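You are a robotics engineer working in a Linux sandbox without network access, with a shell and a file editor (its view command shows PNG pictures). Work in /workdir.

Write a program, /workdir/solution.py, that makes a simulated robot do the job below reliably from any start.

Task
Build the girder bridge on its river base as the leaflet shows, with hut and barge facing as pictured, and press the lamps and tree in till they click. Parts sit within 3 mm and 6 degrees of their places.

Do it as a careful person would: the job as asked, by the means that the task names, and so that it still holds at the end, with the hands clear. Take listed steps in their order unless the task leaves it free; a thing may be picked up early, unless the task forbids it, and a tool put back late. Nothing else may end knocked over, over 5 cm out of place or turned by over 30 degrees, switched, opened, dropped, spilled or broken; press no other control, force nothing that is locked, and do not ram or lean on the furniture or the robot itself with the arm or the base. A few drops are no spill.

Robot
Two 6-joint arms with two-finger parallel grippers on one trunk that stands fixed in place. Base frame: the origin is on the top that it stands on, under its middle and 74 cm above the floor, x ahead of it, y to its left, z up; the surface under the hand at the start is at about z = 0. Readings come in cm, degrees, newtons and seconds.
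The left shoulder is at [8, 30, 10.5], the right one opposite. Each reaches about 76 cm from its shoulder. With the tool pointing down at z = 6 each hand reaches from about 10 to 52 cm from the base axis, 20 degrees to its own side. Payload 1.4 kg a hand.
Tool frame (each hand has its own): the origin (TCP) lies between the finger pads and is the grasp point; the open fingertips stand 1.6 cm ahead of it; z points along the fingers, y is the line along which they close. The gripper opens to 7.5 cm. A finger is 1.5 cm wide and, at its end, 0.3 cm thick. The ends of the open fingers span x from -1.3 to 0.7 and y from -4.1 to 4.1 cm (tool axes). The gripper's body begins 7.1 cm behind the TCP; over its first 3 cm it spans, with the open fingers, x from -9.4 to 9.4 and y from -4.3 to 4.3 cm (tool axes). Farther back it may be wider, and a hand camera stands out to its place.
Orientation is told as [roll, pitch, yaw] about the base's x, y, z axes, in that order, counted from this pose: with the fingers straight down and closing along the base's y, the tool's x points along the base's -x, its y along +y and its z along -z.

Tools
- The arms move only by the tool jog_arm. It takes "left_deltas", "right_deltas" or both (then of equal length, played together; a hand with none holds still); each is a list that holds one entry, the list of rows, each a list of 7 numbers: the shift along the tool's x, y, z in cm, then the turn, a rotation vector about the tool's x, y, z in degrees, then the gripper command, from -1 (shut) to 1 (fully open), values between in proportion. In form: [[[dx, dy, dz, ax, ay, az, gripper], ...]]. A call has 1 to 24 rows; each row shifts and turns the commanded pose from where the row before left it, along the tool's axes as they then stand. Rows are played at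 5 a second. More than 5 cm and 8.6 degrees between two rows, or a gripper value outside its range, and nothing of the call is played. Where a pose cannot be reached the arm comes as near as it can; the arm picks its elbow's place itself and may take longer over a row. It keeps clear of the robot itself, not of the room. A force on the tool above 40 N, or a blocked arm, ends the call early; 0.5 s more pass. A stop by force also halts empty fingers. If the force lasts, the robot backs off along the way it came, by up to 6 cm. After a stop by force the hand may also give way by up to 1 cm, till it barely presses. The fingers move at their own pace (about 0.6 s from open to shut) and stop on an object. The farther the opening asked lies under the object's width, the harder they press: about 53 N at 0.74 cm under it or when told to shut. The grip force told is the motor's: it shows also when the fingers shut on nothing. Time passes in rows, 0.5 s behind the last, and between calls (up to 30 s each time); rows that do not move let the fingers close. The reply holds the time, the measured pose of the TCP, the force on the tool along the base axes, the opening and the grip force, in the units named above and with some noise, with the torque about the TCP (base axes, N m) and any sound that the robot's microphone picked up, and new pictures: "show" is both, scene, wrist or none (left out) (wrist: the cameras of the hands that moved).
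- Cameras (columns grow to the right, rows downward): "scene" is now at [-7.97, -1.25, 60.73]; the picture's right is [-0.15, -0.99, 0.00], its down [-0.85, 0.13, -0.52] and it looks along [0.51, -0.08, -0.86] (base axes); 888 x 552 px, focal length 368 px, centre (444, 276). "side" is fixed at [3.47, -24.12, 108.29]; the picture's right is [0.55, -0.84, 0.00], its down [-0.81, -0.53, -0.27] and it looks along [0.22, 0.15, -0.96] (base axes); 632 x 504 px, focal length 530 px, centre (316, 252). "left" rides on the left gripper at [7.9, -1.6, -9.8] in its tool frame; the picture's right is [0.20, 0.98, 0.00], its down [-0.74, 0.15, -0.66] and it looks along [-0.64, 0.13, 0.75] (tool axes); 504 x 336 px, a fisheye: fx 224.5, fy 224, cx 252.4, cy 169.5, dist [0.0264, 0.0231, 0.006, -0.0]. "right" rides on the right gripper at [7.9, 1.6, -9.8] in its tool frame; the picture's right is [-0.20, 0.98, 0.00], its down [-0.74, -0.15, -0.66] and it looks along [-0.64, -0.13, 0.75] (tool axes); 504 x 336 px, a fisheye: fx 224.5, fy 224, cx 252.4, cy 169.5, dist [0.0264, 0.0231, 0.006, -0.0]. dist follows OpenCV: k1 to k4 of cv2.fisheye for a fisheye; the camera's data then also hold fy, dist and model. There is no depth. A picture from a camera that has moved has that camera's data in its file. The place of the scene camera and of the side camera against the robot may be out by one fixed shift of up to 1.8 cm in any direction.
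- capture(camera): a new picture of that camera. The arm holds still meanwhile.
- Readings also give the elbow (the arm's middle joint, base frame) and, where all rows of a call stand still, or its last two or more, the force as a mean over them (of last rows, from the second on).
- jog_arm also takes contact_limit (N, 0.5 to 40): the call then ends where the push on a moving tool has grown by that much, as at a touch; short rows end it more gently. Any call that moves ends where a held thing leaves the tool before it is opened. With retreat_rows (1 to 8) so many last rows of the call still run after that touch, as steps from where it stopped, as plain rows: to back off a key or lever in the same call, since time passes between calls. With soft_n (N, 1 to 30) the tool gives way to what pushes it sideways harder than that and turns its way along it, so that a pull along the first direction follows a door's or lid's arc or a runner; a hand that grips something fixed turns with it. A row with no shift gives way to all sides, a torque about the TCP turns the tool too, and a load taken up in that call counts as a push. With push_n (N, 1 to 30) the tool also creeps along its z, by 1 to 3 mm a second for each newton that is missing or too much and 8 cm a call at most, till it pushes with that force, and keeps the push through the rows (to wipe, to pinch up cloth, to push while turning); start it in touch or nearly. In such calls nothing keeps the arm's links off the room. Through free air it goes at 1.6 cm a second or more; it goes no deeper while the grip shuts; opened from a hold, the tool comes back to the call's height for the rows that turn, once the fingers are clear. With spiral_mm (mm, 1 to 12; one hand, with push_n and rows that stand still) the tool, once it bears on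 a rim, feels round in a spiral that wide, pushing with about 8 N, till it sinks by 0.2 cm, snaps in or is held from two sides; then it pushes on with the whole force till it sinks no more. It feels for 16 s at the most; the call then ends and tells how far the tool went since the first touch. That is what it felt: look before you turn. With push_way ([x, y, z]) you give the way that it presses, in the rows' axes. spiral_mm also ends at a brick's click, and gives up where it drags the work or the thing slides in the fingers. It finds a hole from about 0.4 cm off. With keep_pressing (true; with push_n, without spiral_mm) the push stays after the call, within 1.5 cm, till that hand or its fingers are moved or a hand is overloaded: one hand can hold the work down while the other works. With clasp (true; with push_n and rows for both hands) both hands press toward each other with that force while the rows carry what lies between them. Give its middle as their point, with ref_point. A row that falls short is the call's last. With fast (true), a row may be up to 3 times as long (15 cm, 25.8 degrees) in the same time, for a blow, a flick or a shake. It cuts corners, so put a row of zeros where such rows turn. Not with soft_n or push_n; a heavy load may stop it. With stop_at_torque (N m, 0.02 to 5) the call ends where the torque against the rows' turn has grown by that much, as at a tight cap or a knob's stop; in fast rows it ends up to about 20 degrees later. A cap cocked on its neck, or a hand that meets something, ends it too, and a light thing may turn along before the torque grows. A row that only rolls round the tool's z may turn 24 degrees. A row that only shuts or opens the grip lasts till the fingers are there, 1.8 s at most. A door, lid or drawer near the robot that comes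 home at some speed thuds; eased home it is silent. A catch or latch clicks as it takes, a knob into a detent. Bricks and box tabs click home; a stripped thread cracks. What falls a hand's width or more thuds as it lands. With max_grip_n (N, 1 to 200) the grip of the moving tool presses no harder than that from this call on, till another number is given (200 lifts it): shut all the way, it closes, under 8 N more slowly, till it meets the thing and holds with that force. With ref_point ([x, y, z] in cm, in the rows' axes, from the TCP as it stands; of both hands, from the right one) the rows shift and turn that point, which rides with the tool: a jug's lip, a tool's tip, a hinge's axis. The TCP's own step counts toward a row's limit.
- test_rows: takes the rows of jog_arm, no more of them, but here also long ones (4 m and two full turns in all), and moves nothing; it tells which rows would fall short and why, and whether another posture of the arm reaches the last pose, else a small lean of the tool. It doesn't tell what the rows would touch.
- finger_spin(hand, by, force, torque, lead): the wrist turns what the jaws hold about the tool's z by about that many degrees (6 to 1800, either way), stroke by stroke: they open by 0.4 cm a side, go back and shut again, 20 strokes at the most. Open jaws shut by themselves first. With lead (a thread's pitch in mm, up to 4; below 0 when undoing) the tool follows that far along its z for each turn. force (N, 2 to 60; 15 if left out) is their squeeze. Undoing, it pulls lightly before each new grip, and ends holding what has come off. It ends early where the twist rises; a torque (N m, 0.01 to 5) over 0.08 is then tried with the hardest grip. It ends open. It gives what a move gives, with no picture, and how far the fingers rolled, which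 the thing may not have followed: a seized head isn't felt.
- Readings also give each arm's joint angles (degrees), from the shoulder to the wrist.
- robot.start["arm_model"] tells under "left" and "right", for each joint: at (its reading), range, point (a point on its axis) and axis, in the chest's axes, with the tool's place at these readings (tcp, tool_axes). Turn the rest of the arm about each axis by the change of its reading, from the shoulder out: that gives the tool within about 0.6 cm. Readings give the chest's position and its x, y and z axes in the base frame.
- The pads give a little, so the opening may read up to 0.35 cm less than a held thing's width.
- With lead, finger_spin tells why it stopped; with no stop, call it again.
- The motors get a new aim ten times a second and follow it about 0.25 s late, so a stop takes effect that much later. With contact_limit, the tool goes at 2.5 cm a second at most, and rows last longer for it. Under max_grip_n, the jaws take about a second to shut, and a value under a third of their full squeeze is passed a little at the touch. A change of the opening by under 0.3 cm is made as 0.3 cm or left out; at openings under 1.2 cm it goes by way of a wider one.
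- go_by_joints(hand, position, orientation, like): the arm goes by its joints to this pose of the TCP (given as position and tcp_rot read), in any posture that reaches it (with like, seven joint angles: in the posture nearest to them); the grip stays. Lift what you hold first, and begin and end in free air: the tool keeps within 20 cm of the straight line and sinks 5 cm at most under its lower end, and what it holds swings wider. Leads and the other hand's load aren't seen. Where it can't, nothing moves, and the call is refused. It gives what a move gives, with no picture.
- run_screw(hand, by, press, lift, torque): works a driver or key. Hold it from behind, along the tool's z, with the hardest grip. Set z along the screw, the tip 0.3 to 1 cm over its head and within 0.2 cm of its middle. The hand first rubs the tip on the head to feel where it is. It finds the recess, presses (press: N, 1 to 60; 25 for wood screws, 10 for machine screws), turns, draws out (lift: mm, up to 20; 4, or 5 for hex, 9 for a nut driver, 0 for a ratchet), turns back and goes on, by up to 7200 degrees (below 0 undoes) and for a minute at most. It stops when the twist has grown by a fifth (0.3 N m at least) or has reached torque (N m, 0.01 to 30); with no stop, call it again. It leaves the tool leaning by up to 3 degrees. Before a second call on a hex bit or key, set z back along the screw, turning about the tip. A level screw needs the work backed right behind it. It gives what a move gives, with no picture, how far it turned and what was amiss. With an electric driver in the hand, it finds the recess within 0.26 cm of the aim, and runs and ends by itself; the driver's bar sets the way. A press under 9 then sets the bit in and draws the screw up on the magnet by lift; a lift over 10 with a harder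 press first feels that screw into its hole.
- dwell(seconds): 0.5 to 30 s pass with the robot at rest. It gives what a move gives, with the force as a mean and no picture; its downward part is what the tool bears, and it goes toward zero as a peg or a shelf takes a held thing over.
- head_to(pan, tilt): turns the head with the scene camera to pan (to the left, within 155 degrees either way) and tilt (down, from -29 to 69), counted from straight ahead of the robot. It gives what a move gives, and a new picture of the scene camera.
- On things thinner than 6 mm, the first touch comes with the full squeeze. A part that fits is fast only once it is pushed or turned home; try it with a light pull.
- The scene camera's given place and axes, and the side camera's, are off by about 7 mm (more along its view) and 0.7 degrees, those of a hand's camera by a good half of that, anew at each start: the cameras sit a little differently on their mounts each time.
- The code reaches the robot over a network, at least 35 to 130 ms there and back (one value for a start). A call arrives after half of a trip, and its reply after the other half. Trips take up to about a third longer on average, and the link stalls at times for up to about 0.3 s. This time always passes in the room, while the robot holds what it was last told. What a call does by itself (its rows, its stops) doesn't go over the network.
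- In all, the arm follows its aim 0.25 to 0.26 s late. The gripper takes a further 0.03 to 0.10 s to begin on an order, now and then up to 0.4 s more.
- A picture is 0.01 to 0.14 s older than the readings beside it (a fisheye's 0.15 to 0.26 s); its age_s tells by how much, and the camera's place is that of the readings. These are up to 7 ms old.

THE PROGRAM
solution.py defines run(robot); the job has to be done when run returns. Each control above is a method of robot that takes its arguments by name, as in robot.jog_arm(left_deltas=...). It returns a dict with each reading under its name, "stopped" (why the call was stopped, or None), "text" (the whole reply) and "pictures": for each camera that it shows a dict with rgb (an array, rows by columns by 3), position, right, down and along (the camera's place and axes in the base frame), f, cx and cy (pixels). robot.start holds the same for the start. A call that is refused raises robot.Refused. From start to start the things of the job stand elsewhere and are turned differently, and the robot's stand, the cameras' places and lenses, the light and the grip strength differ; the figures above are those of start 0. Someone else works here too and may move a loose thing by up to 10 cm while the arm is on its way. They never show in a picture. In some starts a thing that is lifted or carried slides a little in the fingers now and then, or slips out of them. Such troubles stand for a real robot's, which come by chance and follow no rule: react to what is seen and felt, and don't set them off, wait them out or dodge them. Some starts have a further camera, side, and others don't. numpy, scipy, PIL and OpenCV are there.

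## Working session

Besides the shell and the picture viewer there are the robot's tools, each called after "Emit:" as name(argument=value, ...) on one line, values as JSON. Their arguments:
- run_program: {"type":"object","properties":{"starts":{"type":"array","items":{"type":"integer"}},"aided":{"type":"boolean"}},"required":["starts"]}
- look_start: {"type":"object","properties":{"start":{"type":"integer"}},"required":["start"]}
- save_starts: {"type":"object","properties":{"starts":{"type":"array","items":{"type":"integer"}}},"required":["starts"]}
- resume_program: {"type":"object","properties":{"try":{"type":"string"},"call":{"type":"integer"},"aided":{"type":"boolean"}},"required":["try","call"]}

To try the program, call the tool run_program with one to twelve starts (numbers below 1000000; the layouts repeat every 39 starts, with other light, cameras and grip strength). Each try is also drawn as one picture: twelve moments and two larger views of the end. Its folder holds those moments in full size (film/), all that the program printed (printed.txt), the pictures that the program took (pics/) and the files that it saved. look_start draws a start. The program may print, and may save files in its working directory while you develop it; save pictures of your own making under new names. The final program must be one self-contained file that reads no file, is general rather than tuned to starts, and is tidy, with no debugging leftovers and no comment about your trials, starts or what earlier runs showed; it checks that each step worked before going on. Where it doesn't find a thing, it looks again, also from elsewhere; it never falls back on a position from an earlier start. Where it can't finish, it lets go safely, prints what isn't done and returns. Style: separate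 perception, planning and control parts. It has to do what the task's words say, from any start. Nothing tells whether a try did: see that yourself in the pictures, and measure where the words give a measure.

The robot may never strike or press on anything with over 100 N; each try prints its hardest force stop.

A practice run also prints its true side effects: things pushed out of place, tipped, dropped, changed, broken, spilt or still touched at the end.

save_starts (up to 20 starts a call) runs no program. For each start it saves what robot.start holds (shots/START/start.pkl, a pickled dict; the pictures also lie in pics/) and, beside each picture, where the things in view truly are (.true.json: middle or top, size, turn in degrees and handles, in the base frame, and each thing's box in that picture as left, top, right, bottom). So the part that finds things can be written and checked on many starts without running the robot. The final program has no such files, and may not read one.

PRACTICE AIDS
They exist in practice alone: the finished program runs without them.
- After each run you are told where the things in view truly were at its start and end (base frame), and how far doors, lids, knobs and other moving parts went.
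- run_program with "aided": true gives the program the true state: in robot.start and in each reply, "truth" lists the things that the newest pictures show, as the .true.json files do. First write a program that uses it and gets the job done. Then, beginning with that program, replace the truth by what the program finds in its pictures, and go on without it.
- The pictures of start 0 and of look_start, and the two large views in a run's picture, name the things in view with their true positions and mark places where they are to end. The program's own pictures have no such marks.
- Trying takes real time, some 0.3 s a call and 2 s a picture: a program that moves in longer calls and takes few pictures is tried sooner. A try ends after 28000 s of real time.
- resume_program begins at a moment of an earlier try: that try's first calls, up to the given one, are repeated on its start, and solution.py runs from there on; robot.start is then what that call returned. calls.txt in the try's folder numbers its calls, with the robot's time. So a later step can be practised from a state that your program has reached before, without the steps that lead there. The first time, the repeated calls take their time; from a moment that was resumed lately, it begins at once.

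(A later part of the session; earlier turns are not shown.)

```bash
cd /workdir && cat src/c_arm.py src/c_world.py src/d_view.py
```

```text
class Arm:
    """Kinematics of one arm, with a model of how far it truly is from what its motors tell.

    The error model is a shift and turn of the arm's foot, an offset and a sag for each joint, and a shift and
    turn of the camera on its mount. It is learned from pictures of the base and of the arm's own fingers.
    """

    UPPER, FORE, KINK, WRIST = 26.4, math.hypot(24.5, 6), math.atan2(6, 24.5), 7.4
    TOOL = np.array([4.4, 0, 16.63])
    MASSES = ((1, (0, 0, 13.2), 1.2), (2, (-3, 0, 12.2), 1.0), (3, (0, 0, 2.2), 0.45), (4, (0, 0, 0), 0.4),
              (5, (-4, 0, -10), 0.8))
    FOOT, OFFSET, SAG, MOUNT = slice(0, 6), slice(6, 12), slice(12, 18), slice(18, 24)
    USUAL = np.concatenate([[0, 0, 0, 0, -DEG, 0], np.array([0, 0.6, -0.6, 0, 0, 0]) * DEG,
                            np.array([0, 0.035, 0.09, 0.25, 0.95, 1.0]) * DEG, np.zeros(6)])
    SPREAD = np.concatenate([[1.2, 1.2, 0.3], np.array([0.3, 0.4, 0.5]) * DEG,
                             np.array([0.8, 0.5, 0.5, 2, 2.5, 2]) * DEG,
                             np.array([0.01, 0.02, 0.06, 0.1, 0.3, 1.0]) * DEG, [0.4] * 3, [0.5 * DEG] * 3])

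    def __init__(self, hand, told_mount):
        self.hand, self.side, self.told_mount = hand, 1 if hand == "left" else -1, told_mount
        self.stand, self.parked = np.eye(4), np.array([85 * self.side, 12, 70, 70, 0, 0]) * DEG
        self.joints, self.gap, self.load, self.hold = np.zeros(6), WIDEST, None, np.eye(4)
        self.foot = shift(5.98, 30 * self.side + 0.01, 10.5)
        self.low = np.array([-173 if hand == "left" else -148, -88, 30, -88, -88, -118]) * DEG
        self.high = np.array([148 if hand == "left" else 173, 118, 175, 88, 88, 118]) * DEG
        self.errors = self.USUAL.copy()
        self.sightings, self.finger_sightings = [], []
        self.covariance = np.diag(self.SPREAD ** 2)

    def told_links(self, joints):
        """The frames of the six links, the last one being the tool's, for one or many sets of joint angles."""
        q = np.moveaxis(np.asarray(joints, float), -1, 0)
        steps = (turn(2, q[0]), shift(x=2) @ turn(1, q[1]), shift(z=self.UPPER) @ turn(1, q[2]),
                 shift(-6, 0, 24.5) @ turn(1, q[3]), shift(z=self.WRIST) @ turn(0, q[4]),
                 turn(2, q[5]) @ shift(*self.TOOL))
        return np.stack(list(itertools.accumulate(steps, np.matmul, initial=self.foot))[1:], axis=-3)

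    def told_tool(self, joints):
        return self.told_links(joints)[..., 5, :, :]

    def told_joints(self, tool):
        """Inverse kinematics for one or many poses; not-a-number where the pose is too far."""
        rotation = tool[..., :3, :3]
        centre = tool[..., :3, 3] - rotation @ self.TOOL - self.foot[:3, 3]
        swing = np.arctan2(centre[..., 1], centre[..., 0])
        local = turn(2, -swing)[..., :3, :3] @ rotation
        lean = -np.arcsin(np.clip(local[..., 1, 2], -1, 1))
        pitch = np.arctan2(local[..., 0, 2], local[..., 2, 2]) % (2 * math.pi)
        rest = (turn(0, -lean) @ turn(1, -pitch))[..., :3, :3] @ local
        out = np.hypot(centre[..., 0], centre[..., 1]) - 2 - self.WRIST * np.sin(pitch)
        up = centre[..., 2] - self.WRIST * np.cos(pitch)
        cosine = (out ** 2 + up ** 2 - self.UPPER ** 2 - self.FORE ** 2) / (2 * self.UPPER * self.FORE)
        elbow = np.arccos(np.where(np.abs(cosine) < 1, cosine, np.nan))
        shoulder = np.arctan2(out, up) - np.arctan2(self.FORE * np.sin(elbow), self.UPPER + self.FORE * cosine)
        return np.stack([swing, shoulder, elbow + self.KINK, pitch - shoulder - elbow - self.KINK, lean,
                         np.arctan2(rest[..., 1, 0], rest[..., 0, 0])], axis=-1)

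    def _slack(self, joints, errors):
        """True minus told joint angles."""
        links = self.told_links(joints)
        torque, weight, moment = np.zeros(np.shape(joints)), 0.0, 0.0
        for number, place, mass in self.MASSES[::-1]:
            link = links[..., number, :3, :]
            weight, moment = weight + 0.098 * mass, moment + 0.098 * mass * (link @ (*place, 1))
            lever, axis = moment - weight * link[..., 3], link[..., (2, 1, 1, 1, 0, 2)[number]]
            torque[..., number] = lever[..., 0] * axis[..., 1] - lever[..., 1] * axis[..., 0]
        return errors[self.OFFSET] + errors[self.SAG] * torque

    def _stand(self, errors):
        return self.stand @ self.foot @ twist(errors[self.FOOT]) @ inverse(self.foot)

    def links(self, joints, errors=None):
        """Where the links truly are at these told joint angles."""
        errors = self.errors if errors is None else errors
        return self._stand(errors) @ self.told_links(joints + self._slack(joints, errors))

    @property
    def tool(self):
        return self.links(self.joints)[5]

    def frames(self, joints, gap):
        """The poses of the links, the camera, the two fingers and the load for many sets of joint angles.

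        Two more follow: where, seen from the hand, the robot takes its own base and this arm's upper link to be.
        """
        links, told = self.links(joints), self.told_links(joints)
        believed = links[:, 5:] @ inverse(told[:, 5:])
        riders = links[:, 5:] @ np.array([self.mount, np.eye(4), np.eye(4), self.hold])
        riders[:, 1:3, :3, 3] += riders[:, 1:3, :3, 1] * np.reshape(gap, (-1, 1, 1)) * [[0.5], [-0.5]]
        return np.concatenate([links, riders, believed, believed @ told[:, 1:2]], axis=1)

    def bodies(self, joints=None):
        return list(zip(ARM_SHAPES, self.frames(np.array([self.joints if joints is None else joints]), self.gap)[0]))

    def joints_for(self, tool):
        """The told joint angles at which the tool truly has this pose."""
        true = self.told_joints(inverse(self._stand(self.errors)) @ tool)
        return true - self._slack(true - self.errors[self.OFFSET], self.errors)

    def leeway(self, joints):
        """The angle left to the nearest joint limit."""
        return np.nan_to_num(np.minimum(joints - self.low, self.high - joints).min(axis=-1), nan=-1.0)

    @property
    def mount(self):
        return self.told_mount @ twist(self.errors[self.MOUNT])

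    def _camera(self, joints, errors):
        return self.links(joints, errors)[..., 5, :, :] @ self.told_mount @ twist(errors[self.MOUNT])

    def _camera_slopes(self, joints):
        """The camera poses, and how they move in their own axes with each error."""
        poses = self._camera(joints, self.errors)
        moved = [small_twist(inverse(poses) @ self._camera(joints, self.errors + step)) / 1e-5
                 for step in np.eye(len(self.errors)) * 1e-5]
        return poses, np.stack(moved, axis=-1)

    def camera_doubt(self):
        """The covariance of the camera's present pose in its own axes."""
        slopes = self._camera_slopes(self.joints)[1]
        return slopes @ self.covariance @ slopes.T + doubt_of(0.05, 0.1)

    def learn_camera(self, seen_pose, information):
        """Takes in where a picture shows the camera to be; information is in the camera's axes."""
        weight = np.linalg.inv(np.linalg.inv(information / 2 + np.eye(6) * 1e-3) + doubt_of(0.04, 0.06))
        self.sightings = [old for old in self.sightings if np.abs(old[0] - self.joints).max() > 4 * DEG]
        self.sightings.append((self.joints, seen_pose, weight))
        self._solve()

    def learn_mount(self, seen_mount, information):
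        """Takes in where a picture shows the camera to sit against the fingers."""
        weight = np.linalg.inv(np.linalg.inv(information / 4 + np.eye(6) * 1e-3) + doubt_of(0.06, 0.15))
        self.finger_sightings.append((untwist(inverse(self.told_mount) @ seen_mount), weight))
        self._solve()

    def _solve(self):
        """Robust least squares over all sightings."""
        for _ in range(6):
            terms = [(np.eye(24)[self.MOUNT], seen - self.errors[self.MOUNT], weight)
                     for seen, weight in self.finger_sightings]
            if self.sightings:
                joints, seen, weights = (np.array(column) for column in zip(*self.sightings))
                poses, slopes = self._camera_slopes(joints)
                terms += zip(slopes, small_twist(inverse(poses) @ seen), weights)
            information, pull = np.diag(self.SPREAD ** -2), (self.USUAL - self.errors) / self.SPREAD ** 2
            for slopes, miss, weight in terms:
                weighted = slopes.T @ weight / math.sqrt(1 + miss @ weight @ miss / 12)
                information, pull = information + weighted @ slopes, pull + weighted @ miss
            self.covariance = np.linalg.inv(information)
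            step = self.covariance @ pull
            self.errors = self.errors + step
            if step @ pull < 0.3:
                break



class Part:
    """A part that has been sighted. It is sure once a close look has confirmed it.

    slack is how far off its pose may be, seat where it has been built in, clarity how well the head's camera last
    saw it, and views are the close looks that it has had while in doubt.
    """

    def __init__(self, kind, pose):
        self.kind, self.pose, self.clarity = kind, pose, 0.0
        self.question()

    def question(self):
        self.sure, self.slack, self.seat, self.views = False, 1.0, None, []

    @property
    def centre(self):
        return apply(self.pose, self.kind.shape.centre)


class World:
    """All that is known of the room.

    stand is the robot's base frame, and head what turns the told pose of the head's camera into its true one.
    While parts are sought (wary), all the air just above the table counts as taken.
    """

    LOW_AIR = casing((300, 300, (0, 10)))

    def __init__(self, arms):
        self.arms, self.parts, self.wary = arms, [], True
        self.stand, self.head = np.eye(4), None

    def place_robot(self, stand):
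        self.stand = stand
        for arm in self.arms:
            arm.stand = stand

    def fixtures(self):
        trunk = self.stand @ shift(*np.mean([arm.errors[:2] for arm in self.arms], axis=0))
        return (BENCH + [(shape, trunk @ pose) for shape, pose in TRUNK]
                + [(ARM_FOOT, self.stand @ shift(*arm.foot[:2, 3] + arm.errors[:2])) for arm in self.arms])

    def bodies(self, without=()):
        """Everything that shows in pictures, but for the given arms, parts and shapes."""
        return ([body for arm in self.arms if arm not in without for body in arm.bodies() if body[0] not in without]
                + [(part.kind.shape, part.pose) for part in self.parts if part not in without]
                + [body for body in self.fixtures() if body[0] not in without])

    def obstacles(self, without=(), parked=False):
        """Everything that an arm can run into, as (shape, pose, padding), with the arms as they are or parked."""
        return ([(*body, 0.0) for body in self.fixtures() + [(self.LOW_AIR, np.eye(4))] * self.wary if body[0] not in without]
                + [(*body, 0.5) for arm in self.arms if arm not in without
                   for body in arm.bodies(arm.parked if parked else None)]
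                + [(part.kind.shape, part.pose, part.slack) for part in self.parts if part not in without])

    def loose(self, kind=None):
        return [part for part in self.parts if part.sure and part.seat is None and kind in (None, part.kind)]

    def doubtful(self):
        return [part for part in self.parts if not part.sure]

    def seated(self, seat):
        return next((part for part in self.parts if part.seat is seat), None)

    def holder(self, part):
        return next((arm for arm in self.arms if arm.load is part), None)

    def vacant(self, slot, but_for=()):
        return all(distance(part.pose[:3, 3], slot[:3, 3]) > 1.8 for part in self.parts if part not in but_for)

    def missing(self):
        """The kinds of which fewer are sure than the bridge needs."""
        sure = [part.kind for part in self.parts if part.sure]
        return [kind for kind in KINDS if sure.count(kind) < sum(seat.kind is kind for seat in SEATS)]

# ======================================================================================================
# Perception
# ======================================================================================================

class View:
    """One picture with its lens and the pose from which it was taken."""

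    OPPONENT = np.array([[0.58, 0.58, 0.58], [1.2, -1.2, 0.0], [0.7, 0.7, -1.4]], np.float32)

    def __init__(self, picture):
        self.rgb = np.asarray(picture["rgb"], np.uint8)
        self.size = np.array(self.rgb.shape[1::-1])
        self.focal = np.array([picture["f"], picture.get("fy", picture["f"])], float)
        self.middle = np.array([picture["cx"], picture["cy"]], float) - 0.5
        self.fisheye = picture.get("model") == "fisheye"
        self.angles = np.linspace(0, 1.5, 1500)
        if self.fisheye:
            self.radii = self.angles * np.polyval([*picture["dist"][3::-1], 1], self.angles ** 2)
        else:
            self.radii = np.tan(self.angles)
        left, _, right = np.linalg.svd(np.array([picture["right"], picture["down"], picture["along"]], float).T)
        self.pose, self.doubt = frame(left @ right, picture["position"]), doubt_of(1.2, 0.8)
        self.kit, self.anchored = np.eye(4), False

    @property
    def eye(self):
        return self.pose[:3, 3]

    def project(self, points):
        local = (points - self.eye) @ self.pose[:3, :3]
        off_axis = np.hypot(local[..., 0], local[..., 1]) + 1e-9
        radius = np.interp(np.arctan2(off_axis, local[..., 2]), self.angles, self.radii)
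        return local[..., :2] * (radius / off_axis)[..., None] * self.focal + self.middle

    def rays(self, pixels):
        flat = (pixels - self.middle) / self.focal
        radius = np.hypot(flat[..., 0], flat[..., 1]) + 1e-9
        angle = np.interp(radius, self.radii, self.angles)
        local = np.concatenate([flat * (np.sin(angle) / radius)[..., None], np.cos(angle)[..., None]], axis=-1)
        return local @ self.pose[:3, :3].T

    def covers(self, pixels, margin=3.0):
        inside = np.all((pixels > margin) & (pixels < self.size - 1 - margin), axis=-1)
        if self.fisheye:
            inside &= np.linalg.norm(pixels - self.middle, axis=-1) < self.size[0] / 2 - margin
        return inside

    def sample(self, pixels, blur=0.0):
        image = self.rgb.astype(np.float32)
        if blur > 0:
            image = cv2.GaussianBlur(image, (0, 0), blur)
        return cv2.remap(image, pixels.astype(np.float32), None, cv2.INTER_CUBIC, borderMode=cv2.BORDER_REPLICATE)


def shade(paint, upward):
    """The colour that a paint is expected to have on a face of that slope."""
    light = np.clip(upward, 0, 1)[..., None] ** 0.8
    return COLOURS[paint, 0] * light + COLOURS[paint, 1] * (1 - light)


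class Edges:
    """The visible edges of one body in one view, and how well the picture matches each at offsets across it."""

    TAPS, REACH = 10, 16
    SMOOTH = cv2.getGaussianKernel(7, 1.35).T.astype(np.float32)

    def __init__(self, view, shape, pose, others, coarseness=1.0, most=420):
        self.step = 0.5 * coarseness
        bodies = shape.bodies(pose) + others
        self.members = len(bodies) - len(others)
        local, along = self._spread(view, shape, pose, bodies, coarseness, most)
        self.count = len(local)
        if not self.count:
            return
        pixels = view.project(apply(pose, local))
        tangent = unit(view.project(apply(pose, local + 0.01 * along)) - pixels)
        normal = np.stack([-tangent[:, 1], tangent[:, 0]], axis=1)
        expected, usable = self._expect(view, bodies, pixels, normal)
        self.count = int(usable.sum())
        if not self.count:
            return
        self.source, self.share = self.source[usable], self.share[usable]
        local, self.pixels, self.normal = local[usable], pixels[usable], normal[usable]
        self.match = self._compare(view, expected[usable], tangent[usable], coarseness)
        moved = view.project(apply(pose, local[:, None] + 0.01 * np.eye(3))) - self.pixels[:, None]
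        slope = np.einsum("nij,nj->ni", moved, self.normal) / 0.01
        self.jacobian = np.hstack([slope, np.cross(local, slope)])
        self.weight = 1 / (1 + np.bincount(self.source)[self.source] / 14)

    def _spread(self, view, shape, pose, bodies, coarseness, most):
        """Points evenly spread over the edges that the camera can see."""
        sight = apply(inverse(pose), view.eye) - shape.edges.mean(axis=1)
        facing = np.einsum("nij,nj->ni", shape.edge_normals, sight) >= 0
        sharp = np.einsum("ni,ni->n", shape.edge_normals[:, 0], shape.edge_normals[:, 1]) < 0.8
        along = shape.edges[:, 1] - shape.edges[:, 0]
        length = np.linalg.norm(np.cross(along, sight), axis=1) / np.sum(sight ** 2, axis=1) * view.focal[0]
        length = np.minimum(length, 900) * (facing.any(axis=1) & (sharp | ~facing.all(axis=1)))
        counts = np.floor(length / (3.0 * coarseness) + 0.4).astype(int)
        source = np.repeat(np.arange(len(counts)), counts)
        share = (np.arange(len(source)) - (np.cumsum(counts) - counts)[source] + 0.5) / counts[source]
        local = shape.edges[source, 0] + share[:, None] * along[source]
        points = apply(pose, local)
        keep = np.flatnonzero(view.covers(view.project(points), 3 * coarseness))
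        sight = points[keep] - view.eye
        distance = np.linalg.norm(sight, axis=1)
        keep = keep[cast(bodies, view.eye, sight / distance[:, None])[0] * (distance - 0.03) < 1]
        self.thinning = max(len(keep) / most, 1)
        if len(keep) > most:
            keep = keep[np.linspace(0, len(keep) - 1, most).astype(int)]
        self.source, self.share = source[keep], share[keep]
        return local[keep], unit(along[source[keep]])

    def _expect(self, view, bodies, pixels, normal):
        """The colour steps that the body's own edges should make along a short line across each point."""
        across = (np.arange(self.TAPS) - (self.TAPS - 1) / 2) * self.step
        rays = view.rays(pixels[:, None] + across[:, None] * normal[:, None]).reshape(-1, 3)
        nearness, owner, paint, facing = cast(bodies, view.eye, rays)
        nearness, owner, paint, upward = (a.reshape(-1, self.TAPS) for a in (nearness, owner, paint, facing[:, 2]))
        own = (owner >= 0) & (owner < self.members)
        steps = np.diff(shade(paint, upward) @ View.OPPONENT.T, axis=1)
        distance = 1 / (nearness + 1e-6) - 0.25 * own
        steps *= np.where(distance[:, 1:] < distance[:, :-1], own[:, 1:], own[:, :-1])[..., None]
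        usable = np.linalg.norm(steps[:, self.TAPS // 2 - 1], axis=1) > 22
        padded = np.pad(steps, ((0, 0), (1, 1), (0, 0))).astype(np.float32)
        return cv2.filter2D(padded, -1, self.SMOOTH, borderType=cv2.BORDER_CONSTANT), usable

    def _compare(self, view, expected, tangent, coarseness):
        width = expected.shape[1]
        half = self.REACH + (width + 1) // 2
        across = (np.arange(2 * half) - half + 0.5) * self.step
        lines = self.pixels[:, None] + across[:, None] * self.normal[:, None]
        sideways = np.array([-1.0, 0, 1.0])[:, None, None, None] * coarseness * tangent[:, None]
        colours = view.sample((lines + sideways).reshape(-1, 2 * half, 2), 0.55 * math.sqrt(coarseness ** 2 - 1))
        steps = np.diff(colours.reshape(3, -1, 2 * half, 3).mean(axis=0) @ View.OPPONENT.T, axis=1)
        taper = np.hanning(width + 4)[2:-2].astype(np.float32)
        windows = np.lib.stride_tricks.sliding_window_view
        product = np.einsum("nocw,nwc->no", windows(steps, width, axis=1), expected * taper[:, None])
        seen = windows(np.sum(steps ** 2, axis=2), width, axis=1) @ taper
        wanted = (np.sum(expected ** 2, axis=2) @ taper)[:, None]
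        return np.maximum(product / np.sqrt(wanted * (seen + 25 + 0.05 * wanted)), 0) ** 2

    def score(self, twists, blur):
        """How well the picture agrees with each of many small moves of the body."""
        table = cv2.GaussianBlur(self.match, (0, 1), blur) * (1 + blur / 2.5) ** 0.8 if blur else self.match
        table = np.pad(table, ((0, 0), (1, 1)), constant_values=0.1)
        offsets = (twists @ self.jacobian.T / self.step + self.REACH + 1.5).astype(int)
        return table.ravel()[np.clip(offsets, 0, table.shape[1] - 1) + np.arange(self.count) * table.shape[1]] @ self.weight

    def peaks(self, move):
        """For each point: the offset in pixels of the nearest matching edge, and how far it is to be trusted."""
        aim = self.jacobian @ move / self.step + self.REACH
        before, here, after = self.match[:, :-2], self.match[:, 1:-1], self.match[:, 2:]
        bend = np.minimum(before + after - 2 * here, -1e-6)
        place = np.arange(1, 2 * self.REACH) + np.clip((before - after) / (2 * bend), -1, 1)
        trust = ((here >= before) & (here > after)) * here / (1 + ((place - aim[:, None]) / 1.8) ** 2) ** 2
        rows, best = np.arange(self.count), trust.argmax(axis=1)
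        return (place[rows, best] - self.REACH) * self.step, trust[rows, best]


class Fit:
    """A body's pose fitted to its edges in some views, starting from a guess and that guess's covariance.

    sights are (view, other bodies) pairs. The result has pose, information (what the pictures alone tell,
    in the body's axes), covariance, quality (0 to 1) and support (the number of edge points).
    """

    PIXEL_NOISE = 0.5

    def __init__(self, shape, guess, doubt, sights, levels=(1.0, 1.0), start=None, most=420):
        self.pose = guess if start is None else start
        self.information, self.covariance, self.quality, self.support = np.zeros((6, 6)), doubt, 0.0, 0
        self.pull = np.zeros(6)
        stiffness = np.linalg.inv(doubt)
        for number, level in enumerate(levels):
            found = [Edges(view, shape, self.pose, others, level, most) for view, others in sights]
            self.edges = [edges for edges in found if edges.count]
            self.support = sum(edges.count * edges.thinning for edges in self.edges)
            if self.support < 6:
                self.quality = 0.0
                continue
            home = untwist(inverse(self.pose) @ guess)
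            searching = number == 0 or level != levels[number - 1]
            move = self._search(home, doubt * 0.3 ** number, stiffness) if searching else np.zeros(6)
            self.pose = self.pose @ twist(self._settle(move, home, stiffness))

    def _search(self, home, doubt, stiffness):
        """A narrowing random search for the move that suits the pictures best."""
        mean, spread = np.zeros(6), doubt
        for blur in (3.0, 2.2, 1.5, 1.0, 0.6):
            moves = mean + RANDOM.standard_normal((260, 6)) @ np.linalg.cholesky(spread).T
            moves[0], moves[1] = mean, 0
            scores = sum(edges.score(moves, blur) for edges in self.edges)
            scores -= 0.25 * np.sum((moves - home) @ stiffness * (moves - home), axis=1)
            best = moves[np.argsort(-scores)[:16]]
            mean = best[:5].mean(axis=0)
            spread = (best - mean).T @ (best - mean) / len(best) + 0.02 * spread
        return best[0]

    def _settle(self, move, home, stiffness):
        """Robust least squares on the nearest matching edges."""
        for _ in range(5):
            information, pull, agreement, total = np.zeros((6, 6)), np.zeros(6), 0.0, 0.0
            for edges in self.edges:
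                offsets, trust = edges.peaks(move)
                weighted = edges.jacobian.T * (trust * edges.weight / (2 * edges.step * self.PIXEL_NOISE) ** 2)
                information, pull = information + weighted @ edges.jacobian, pull + weighted @ offsets
                agreement, total = agreement + trust @ edges.weight, total + edges.weight.sum()
            self.covariance = np.linalg.inv(information + stiffness)
            move = self.covariance @ (pull + stiffness @ home)
        self.information, self.pull, self.quality = information, pull - information @ move, agreement / total
        return move
```

```bash
cd /workdir && cat src/e_track.py src/f_find.py
```

```text
LANDMARKS = Group([(shape, np.eye(4)) for shape in (BASE, RACKS, BOARD)])

SEEN = 0.33


def carried(doubt, pose, into):
    """A covariance given in the axes of one pose, in the axes of another."""
    carry = adjoint(inverse(into) @ pose)
    return carry @ doubt @ carry.T


def blur_levels(view, doubt, pose, radius):
    """The scales, coarse to fine, at which edges must be sought for a body whose pose has this covariance."""
    reach = math.sqrt(np.trace(doubt[:3, :3]) + radius ** 2 * np.trace(doubt[3:, 3:]) / 3)
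    pixels = reach / np.linalg.norm(pose[:3, 3] - view.eye) * view.focal[0]
    return (5, 3, 1.7, 1, 1) if pixels > 11 else (3, 1.7, 1, 1) if pixels > 6 else (1.7, 1, 1)


def fit_landmarks(world, view):
    """Fits base, racks and board; the result is the identity if the view's pose is right. None if they don't show."""
    sights = [(view, world.bodies([shape for shape, _ in LANDMARKS.members]))]
    rough = math.sqrt(np.trace(view.doubt[3:, 3:]) + np.trace(view.doubt[:3, :3]) / 600) * view.focal[0] > 3.5
    fits = [Fit(LANDMARKS, np.eye(4), carried(2 * view.doubt, view.pose, np.eye(4)), sights,
                (5, 3, 1.7, 1, 1) if rough else (2, 1, 1), most=520) for _ in range(3 if rough else 1)]
    best = max(fits, key=lambda fit: fit.quality)
    return best if best.quality > (0.38 if view.fisheye else 0.3) and best.support > 120 else None


def scene_view(world, picture):
    """The view for a picture of the head's camera, or None. The first one that shows the kit places the robot."""
    view, first = View(picture), world.head is None
    told = view.pose
    if first:
        kit = find_kit(view)
        if kit is None:
            return None
        world.place_robot(inverse(kit))
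    view.pose, view.doubt = (world.stand @ told, doubt_of(1.4, 0.9)) if first else (world.head @ told, doubt_of(0.3, 0.4))
    fit = fit_landmarks(world, view)
    if fit:
        view.pose, view.doubt = inverse(fit.pose) @ view.pose, doubt_of(0.1, 0.15)
        world.head = view.pose @ inverse(told)
        if first:
            yaw = turn(2, untwist(world.head)[5])
            world.place_robot(shift(*(view.eye - apply(yaw, told[:3, 3]))[:2]) @ yaw)
    return None if world.head is None else view


def wrist_view(world, arm, picture, bent=False):
    """The view for a picture of a hand's camera. Unless a push bends the arm, it improves the model of its errors."""
    view = View(picture)
    if not arm.finger_sightings:
        arm.told_mount = inverse(arm.told_tool(arm.joints)) @ view.pose
    arm.joints = arm.told_joints(view.pose @ inverse(arm.told_mount))
    view.pose, view.doubt = arm.tool @ arm.mount, arm.camera_doubt()
    if arm.load:
        arm.load.pose = arm.tool @ arm.hold
    elif len(arm.finger_sightings) < 10:
        fingers = Group([(shape, inverse(arm.tool) @ pose) for shape, pose in arm.bodies() if shape in FINGERS])
        doubt = carried(2 * arm.covariance[Arm.MOUNT, Arm.MOUNT] + doubt_of(0.05, 0.1), view.pose, arm.tool)
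        fit = Fit(fingers, arm.tool, doubt, [(view, world.bodies(FINGERS))], (4, 2, 1, 1))
        if fit.quality > 0.45:
            seen = inverse(fit.pose) @ view.pose
            arm.learn_mount(seen, adjoint(seen).T @ fit.information @ adjoint(seen))
            view.pose, view.doubt = arm.tool @ arm.mount, arm.camera_doubt()
    view.doubt = view.doubt + bent * doubt_of(0.12, 0.6)
    fit = fit_landmarks(world, view)
    if fit:
        seen = inverse(fit.pose) @ view.pose
        if not bent:
            arm.learn_camera(seen, adjoint(seen).T @ fit.information @ adjoint(seen))
        view.pose, view.doubt = arm.tool @ arm.mount, carried(2 * fit.covariance, np.eye(4), seen)
        view.kit, view.anchored = view.pose @ inverse(seen), True
        if arm.load:
            arm.load.pose = arm.tool @ arm.hold
    return view


def refit_resting(world, part, view, slide=0.4, spin=5.0):
    """Measures anew a part that rests near its known pose, or is in the other hand. Tells whether it was seen."""
    guess, holder = view.kit @ part.pose, world.holder(part)
    level = any(abs(guess[2, :3] @ (rest @ twin)[2, :3]) > 0.998 for rest in part.kind.rests
                for twin in part.kind.symmetries)
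    rise, tip = (slide, spin) if holder else (0.1, 1.5) if level else (0.2, 3.0)
    doubt = carried(doubt_of((slide, slide, rise), (tip, tip, spin)), shift(*part.centre), guess)
    fit = fit_part(part.kind, guess, doubt + carried(view.doubt, view.pose, guess), view, world.bodies([part]), 2)
    if fit.quality > SEEN:
        part.pose, part.slack = fit.pose, min(part.slack, 0.2)
        if holder:
            holder.hold = inverse(holder.tool) @ fit.pose
    return fit.quality > SEEN


def fit_part(kind, guess, doubt, view, others, tries=1, most=420):
    if kind.round:
        doubt = doubt * np.outer(*[(1, 1, 1, 1, 1, 0.01)] * 2)
    levels = blur_levels(view, doubt, guess, kind.shape.radius)
    fits = [Fit(kind.shape, guess, doubt, [(view, others)], levels, most=most) for _ in range(tries)]
    return max(fits, key=lambda fit: fit.quality)


def refit_held(world, arm, view):
    """Measures how the part sits in the fingers. Tells whether it was seen.

    It is taken to have slid only if that suits the picture clearly better.
    """
    guess, bodies, best = arm.tool @ arm.hold, world.bodies([arm.load]), None
    for slide, swing, tries, margin in ((0.1, 2, 1, 0), (0.4, 9, 2, 0.06), (1.0, 22, 6, 0.1)):
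        if best is None or best.quality < arm.load.clarity - margin:
            doubt = carried(doubt_of((slide, 0.05, slide), (1, swing, 1)), arm.tool @ shift(*FINGERTIP), guess)
            fit = fit_part(arm.load.kind, guess, doubt, view, bodies, tries)
            best = fit if best is None or fit.quality > best.quality + margin else best
    if best.quality > 0.28:
        arm.load.pose, arm.load.clarity, arm.hold = best.pose, max(best.quality, 0.46), inverse(arm.tool) @ best.pose
    return best.quality > 0.28


def seat_offset(world, seat, view):
    """How the seat, or the parts that carry it, lie against the plan in this view."""
    hosts = [world.seated(host) for host in seat.hosts]
    if not hosts:
        return view.kit
    guess = view.kit @ seat.pose
    carriers = Group([(host.kind.shape, inverse(seat.pose) @ host.pose) for host in hosts])
    doubt = carried(view.doubt, view.pose, guess) + doubt_of((0.07, 0.07, 0.03), (0.2, 0.2, 0.8))
    fit = Fit(carriers, guess, doubt, [(view, world.bodies(hosts))], (1.5, 1, 1))
    return fit.pose @ inverse(seat.pose) if fit.quality > 0.36 and fit.support > 40 else view.kit


def misfit(kind, pose, target):
    """How far a part's foot is beside its place, and how far its lowest and highest corner are above it."""
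    foot = kind.shape.points[kind.shape.points[:, 2] < 0.01]
    offsets = apply(kind.nearest_twin(pose, target), foot) - apply(target, foot)
    return np.abs(offsets[:, :2]).max(), offsets[:, 2].min(), offsets[:, 2].max()


def is_seated(world, part, seat, view):
    """Whether a view shows a part to sit in its seat."""
    target = seat_offset(world, seat, view) @ seat.pose
    fit = fit_part(part.kind, target, doubt_of(0.2, 3), view, world.bodies([part]), 2)
    centre = part.kind.shape.centre
    return (fit.quality > SEEN and distance(apply(fit.pose, centre), apply(target, centre)) < 0.28
            and angle_between(part.kind.nearest_twin(fit.pose, target), target) < 6 * DEG)
def tones(rgb):
    """Colours as lightness and two tints, on a scale on which brighter or tinted light is a mere offset."""
    return (np.log(np.maximum(rgb, 0) + 40) @ (View.OPPONENT.T * (1, 1.6, 1.6))).astype(np.float32)


def detail(image):
    """A picture in tones without its finest grain and most of its slow changes of lightness, which may be shadows."""
    fine, coarse = (cv2.GaussianBlur(image, (size, size), 0, borderType=cv2.BORDER_CONSTANT) for size in (3, 13))
    return fine - coarse * np.float32([0.75, 0, 0])


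def grid(rows, columns, depth):
    return np.stack(np.broadcast_arrays(rows[:, None], columns, depth), axis=-1).astype(float)


def find_kit(view):
    """The kit's rough pose in the frame of the view's pose, from the colours of river, banks and board; or None."""
    plan, above = grid(np.arange(-20, 10), np.arange(-30, 31), BASE_TOP), 900 * UP
    _, _, paint, normal = cast(BENCH[:3], above, unit(plan - above).reshape(-1, 3))
    wanted = tones(shade(paint, normal[:, 2])).reshape(plan.shape) * np.float32([0.2, 1, 1])
    ground, matches = grid(np.arange(-30, 110), np.arange(-110, 111), BASE_TOP), []
    for yaw in np.arange(-60, 61, 2) * DEG:
        seen = tones(view.sample(view.project(apply(turn(2, yaw), ground)), 1.0)) * np.float32([0.2, 1, 1])
        _, score, _, (column, row) = cv2.minMaxLoc(cv2.matchTemplate(seen, wanted, cv2.TM_CCOEFF_NORMED))
        matches.append((score, turn(2, yaw) @ shift(*ground[row, column] - plan[0, 0])))
    score, pose = max(matches, key=lambda match: match[0])
    return pose if score > 0.5 else None


class Patch:
    """How a picture differs from the bare bench, on the rays through a grid of points.

    Only rays that end on plainly coloured ground count; weight is zero for the others.
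    """

    SCALE, PLAY = 3.5, 10

    def __init__(self, world, view, points, without=()):
        bodies, pixels = world.bodies(without), view.project(points)
        self.view, self.points, self.bodies = view, points, bodies
        _, owner, paint, normal = cast(bodies, view.eye, unit(points - view.eye).reshape(-1, 3))
        ground = np.array([shape in (TABLE, BOARD, BASE, RACKS) for shape, _ in bodies] + [False])[owner]
        paint = np.where(ground & (normal[:, 2] > 0.9), paint, 0).reshape(points.shape[:2]).astype(np.uint8)
        even = cv2.morphologyEx(paint, cv2.MORPH_GRADIENT, np.ones((3, 3))) == 0
        self.weight = (even & (paint > 0) & view.covers(pixels)).astype(np.float32)
        spacing = np.median(np.linalg.norm(np.diff(pixels, axis=1), axis=2))
        excess = tones(view.sample(pixels, 0.35 * spacing))
        for number in np.unique(paint[self.weight > 0]):
            nominal = tones(COLOURS[number, 0])
            excess[paint == number] -= np.median([*excess[(paint == number) & (self.weight > 0)], *[nominal] * 9], axis=0)
        self.excess = detail(excess * self.weight[..., None]) * self.weight[..., None]
        self.ground = COLOURS[np.where(paint > 0, paint, PAINT["table"]), 0]

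    @classmethod
    def around(cls, world, view, spot, without=()):
        steps = np.arange(-44, 45) / cls.SCALE
        return cls(world, view, apply(facing(view.eye, spot), grid(steps, steps, 0)), without)

    def likeness(self, kind, pose):
        """How much of what the patch shows a part in this pose accounts for, and how closely (up to 1)."""
        image = portrait(kind, pose, self.view.eye, self.points)
        wanted, outline = pattern(image, self.ground), cv2.dilate(image[..., 3], np.ones((7, 7)))
        size = math.sqrt(np.vdot(np.sum(wanted ** 2, axis=2), 0.6 * self.weight + 0.4) + 1)
        amount = np.vdot(wanted, self.excess) / size
        seen = np.vdot(np.sum(self.excess ** 2, axis=2), outline)
        return amount, amount / math.sqrt(max(seen, 0.3 * size ** 2))

    def guesses(self, kind, count=4):
        """The likeliest poses of a kind of part near the middle of the patch: score, kind, turn, point on the ray."""
        middle = len(self.points) // 2
        sight = self.points[middle, middle] - self.view.eye
        elevation = round(math.asin(-unit(sight)[2]) / DEG / 10) * 10 * DEG
        poses, images = gallery(kind, elevation, 27 if np.linalg.norm(sight) < 50 else 75)
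        ground = self.ground[middle - 8:middle + 9, middle - 8:middle + 9].mean(axis=(0, 1))
        wanted = unit([pattern(image.astype(np.float32), ground).ravel() for image in images]).astype(np.float32)
        stride = 2 if kind.shape.radius > 5 else 1
        half = images.shape[1] // 2 + stride * self.PLAY
        crop = self.excess[middle - half:middle + half + 1, middle - half:middle + half + 1]
        windows = np.lib.stride_tricks.sliding_window_view(crop, (*images.shape[1:3], 3))[::stride, ::stride]
        scores = wanted @ windows.reshape(-1, wanted.shape[1]).T
        rows, columns = middle + stride * (np.array(np.unravel_index(scores.argmax(axis=1), windows.shape[:2])) - self.PLAY)
        return [(scores[n].max(), kind, turn(2, math.atan2(sight[1], sight[0])) @ poses[n], self.points[rows[n], columns[n]])
                for n in distinct(kind, poses, np.argsort(-scores.max(axis=1))[:30])[:count]]


def distinct(kind, poses, order):
    """Those of the numbered poses that are not turned much like one that comes before them."""
    ranked = poses[order]
    alike = angle_between((ranked[:, None] @ kind.symmetries)[:, None], ranked[:, None]).min(axis=2) < 20 * DEG
    return order[~np.tril(alike, -1).any(axis=1)]


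def facing(eye, spot):
    """A frame at the spot that looks away from the eye, with x down and y level."""
    sight = unit(spot - eye)
    return shift(*spot) @ turn(2, math.atan2(sight[1], sight[0])) @ turn(1, math.acos(sight[2]))


def portrait(kind, pose, eye, points):
    """A part's colour, times the share of each pixel that it covers, and that share."""
    fine = cv2.resize(points, None, fx=2, fy=2)
    _, owner, paint, normal = cast([(kind.shape, pose)], eye, unit(fine - eye).reshape(-1, 3))
    image = np.column_stack([shade(paint, normal[:, 2]), np.ones(len(paint))]) * (owner == 0)[:, None]
    return cv2.resize(image.reshape(*fine.shape[:2], 4).astype(np.float32), points.shape[1::-1])


def pattern(image, ground):
    """What a portrait would add to a patch with this ground."""
    return detail(tones(image[..., :3] + (1 - image[..., 3:]) * ground) - tones(ground))


@functools.lru_cache(50)
def gallery(kind, elevation, remoteness):
    """Portraits of a kind of part in all its resting poses, seen along x from above."""
    half = int(kind.shape.radius * Patch.SCALE) + 3
    steps, eye = np.arange(-half, half + 1) / Patch.SCALE, apply(turn(1, elevation), (-remoteness, 0, 0))
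    points, poses = apply(facing(eye, np.zeros(3)), grid(steps, steps, 0)), []
    for rest in kind.rests:
        turns = len(kind.symmetries) if abs(rest[2, 2]) > 0.99 else 1
        poses += list(turn(2, np.arange(0, 360 / turns, 15) * DEG) @ frame(rest[:3, :3]) @ shift(*-kind.shape.centre))
    return np.array(poses), np.array([portrait(kind, pose, eye, points) for pose in poses], np.float16)


def landed(kind, pose, eye, point):
    """The resting pose of a part that is turned like this and whose centre lies on the ray through a point."""
    for height in (BASE_TOP, BOARD_TOP, 0):
        rise = height + apply(pose, kind.shape.centre)[2] - apply(pose, kind.shape.points)[:, 2].min()
        centre = eye + (point - eye) * (rise - eye[2]) / (point[2] - eye[2])
        if ground_height(*centre[:2]) >= height:
            break
    pose = kind.settled(shift(*centre - apply(pose, kind.shape.centre)) @ pose)
    centre = apply(pose, kind.shape.centre)
    return shift(*eye + (point - eye) * (centre[2] - eye[2]) / (point[2] - eye[2]) - centre) @ pose


def odd_spots(world, view):
    """Places, the most striking first, where the picture shows something that is not known."""
    rows, columns = np.arange(TABLE.low[0] + 2, TABLE.high[0] - 1, 0.4), np.arange(CABLES_Y - 10, TABLE.high[1], 0.4)
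    patch = Patch(world, view, grid(rows, columns, 1.5))
    strength = cv2.GaussianBlur(np.minimum(np.linalg.norm(patch.excess, axis=2), 0.4) ** 2, (0, 0), 4.5)
    peaks = (strength == cv2.dilate(strength, np.ones((11, 11)))) & (strength > 0.008)
    return patch.points[peaks][np.argsort(-strength[peaks])]


class Sighting:
    """A guess at a resting part, fitted to a picture. trust is how true it looks, score how much it explains."""

    def __init__(self, patch, kind, guess, freedom=1.0):
        doubt = carried(doubt_of((0.35, 0.35, 0.15), (3.5, 3.5, 6)), shift(*apply(guess, kind.shape.centre)), guess)
        fit = fit_part(kind, guess, doubt * freedom ** 2, patch.view, patch.bodies, most=160)
        amount, likeness = patch.likeness(kind, fit.pose)
        self.kind, self.pose, self.quality, self.likeness = kind, fit.pose, fit.quality, likeness
        self.trust = fit.quality ** 0.65 * max(likeness, 0) ** 0.35 * min(fit.support / 16, 1)
        self.score = amount * self.trust * fit.support ** 0.2 * (1 if guess[2, 2] > 0.8 else 0.92)

    def agrees_with(self, other):
        return self.kind is other.kind and angle_between(self.kind.nearest_twin(self.pose, other.pose), other.pose) < 30 * DEG


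def slots_for(kind):
    return RACK_SLOTS if kind in GIRDERS else HOLDER_HOLES if kind.round else []


def identify(patch, kinds):
    """Sightings of what may lie on the ground in the middle of a patch."""
    guesses = sorted((guess for kind in kinds for guess in patch.guesses(kind)), key=lambda guess: -guess[0])
    return [Sighting(patch, kind, landed(kind, pose, patch.view.eye, point))
            for score, kind, pose, point in guesses[:8] if score > max(0.75 * guesses[0][0], 2)]


def discover(world, view, farthest, clutter):
    """Adds to the world, as doubtful parts, whatever in a picture looks like one of the missing ones."""
    def adopt(sightings):
        best = max(sightings, key=lambda sighting: sighting.score, default=None)
        if best and best.trust > 0.33:
            world.parts.append(Part(best.kind, best.pose))
            world.parts[-1].clarity = best.quality

    tried, wanted = list(clutter), world.missing()
    for slot in sorted(RACK_SLOTS + HOLDER_HOLES, key=lambda slot: distance(slot[:3, 3], view.eye)):
        kinds = [kind for kind in wanted if any(slot is other for other in slots_for(kind))]
        if kinds and world.vacant(slot) and distance(slot[:3, 3], view.eye) < farthest:
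            patch = Patch.around(world, view, slot[:3, 3])
            adopt(Sighting(patch, kind, slot, 0.4) for kind in kinds)
    while wanted and len(tried) < len(clutter) + 40:
        spot = next((spot for spot in odd_spots(world, view) if distance(spot, view.eye) < farthest
                     and all(distance(spot, other) > 1.5 for other in tried)), None)
        if spot is None:
            break
        tried.append(spot)
        adopt(identify(Patch.around(world, view, spot), wanted))


def visible_share(world, part, view):
    """How much of a part lies in the picture and is not hidden."""
    points = apply(part.pose, skin(part.kind.shape, 2.0))
    clear = cast(world.bodies([part]), view.eye, unit(points - view.eye))[0] * (distance(points, view.eye) - 1.3) < 1
    return np.mean(clear & view.covers(view.project(points), 12))


def appraise(world, part, view):
    """Weighs all that a doubtful part may be, by this close view and the earlier ones, and takes the likeliest.

    Gives how far that is to be trusted, and by what factor it beats anything else.
    """
    part.views.append(view)
    kinds = world.missing()
    patches = [Patch.around(world, seen, part.centre, [part]) for seen in part.views]
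    guesses = [(kind, slot) for kind in kinds for slot in slots_for(kind)
               if distance(slot[:2, 3], part.centre[:2]) < 3.5 and world.vacant(slot, [part])]
    guesses += [(part.kind, part.pose)] * (part.kind in kinds)
    sightings = identify(patches[-1], kinds) + [Sighting(patches[-1], *guess) for guess in guesses]
    if not sightings:
        return 0.0, 1.0
    first = max(sightings, key=lambda sighting: sighting.score)
    sightings.append(Sighting(patches[-1], first.kind, first.kind.reversed(first.pose)))
    rivals = []
    for sighting in sorted(sightings, key=lambda sighting: -sighting.score):
        if not any(sighting.agrees_with(rival[0]) for rival in rivals):
            rivals.append([sighting] + [Sighting(patch, sighting.kind, sighting.pose) for patch in patches[:-1]])
    scores = np.array([[sighting.score for sighting in rival] for rival in rivals]).sum(axis=1)
    best = rivals[scores.argmax()]
    clearest = max(best, key=lambda sighting: sighting.trust)
    part.kind, part.pose = clearest.kind, clearest.pose
    return np.mean([sighting.trust for sighting in best]), scores.max() / max(0.1, *np.sort(scores)[:-1], 0)


def audit(world, view):
    """Puts in doubt the loose parts that the head's camera no longer sees where they were."""
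    for part in world.loose():
        if visible_share(world, part, view) > 0.6:
            fit = fit_part(part.kind, part.pose, doubt_of(0.25, 2), view, world.bodies([part]), most=120)
            if fit.quality < min(0.6 * part.clarity, part.clarity - 0.15):
                part.question()
            part.clarity = fit.quality
```

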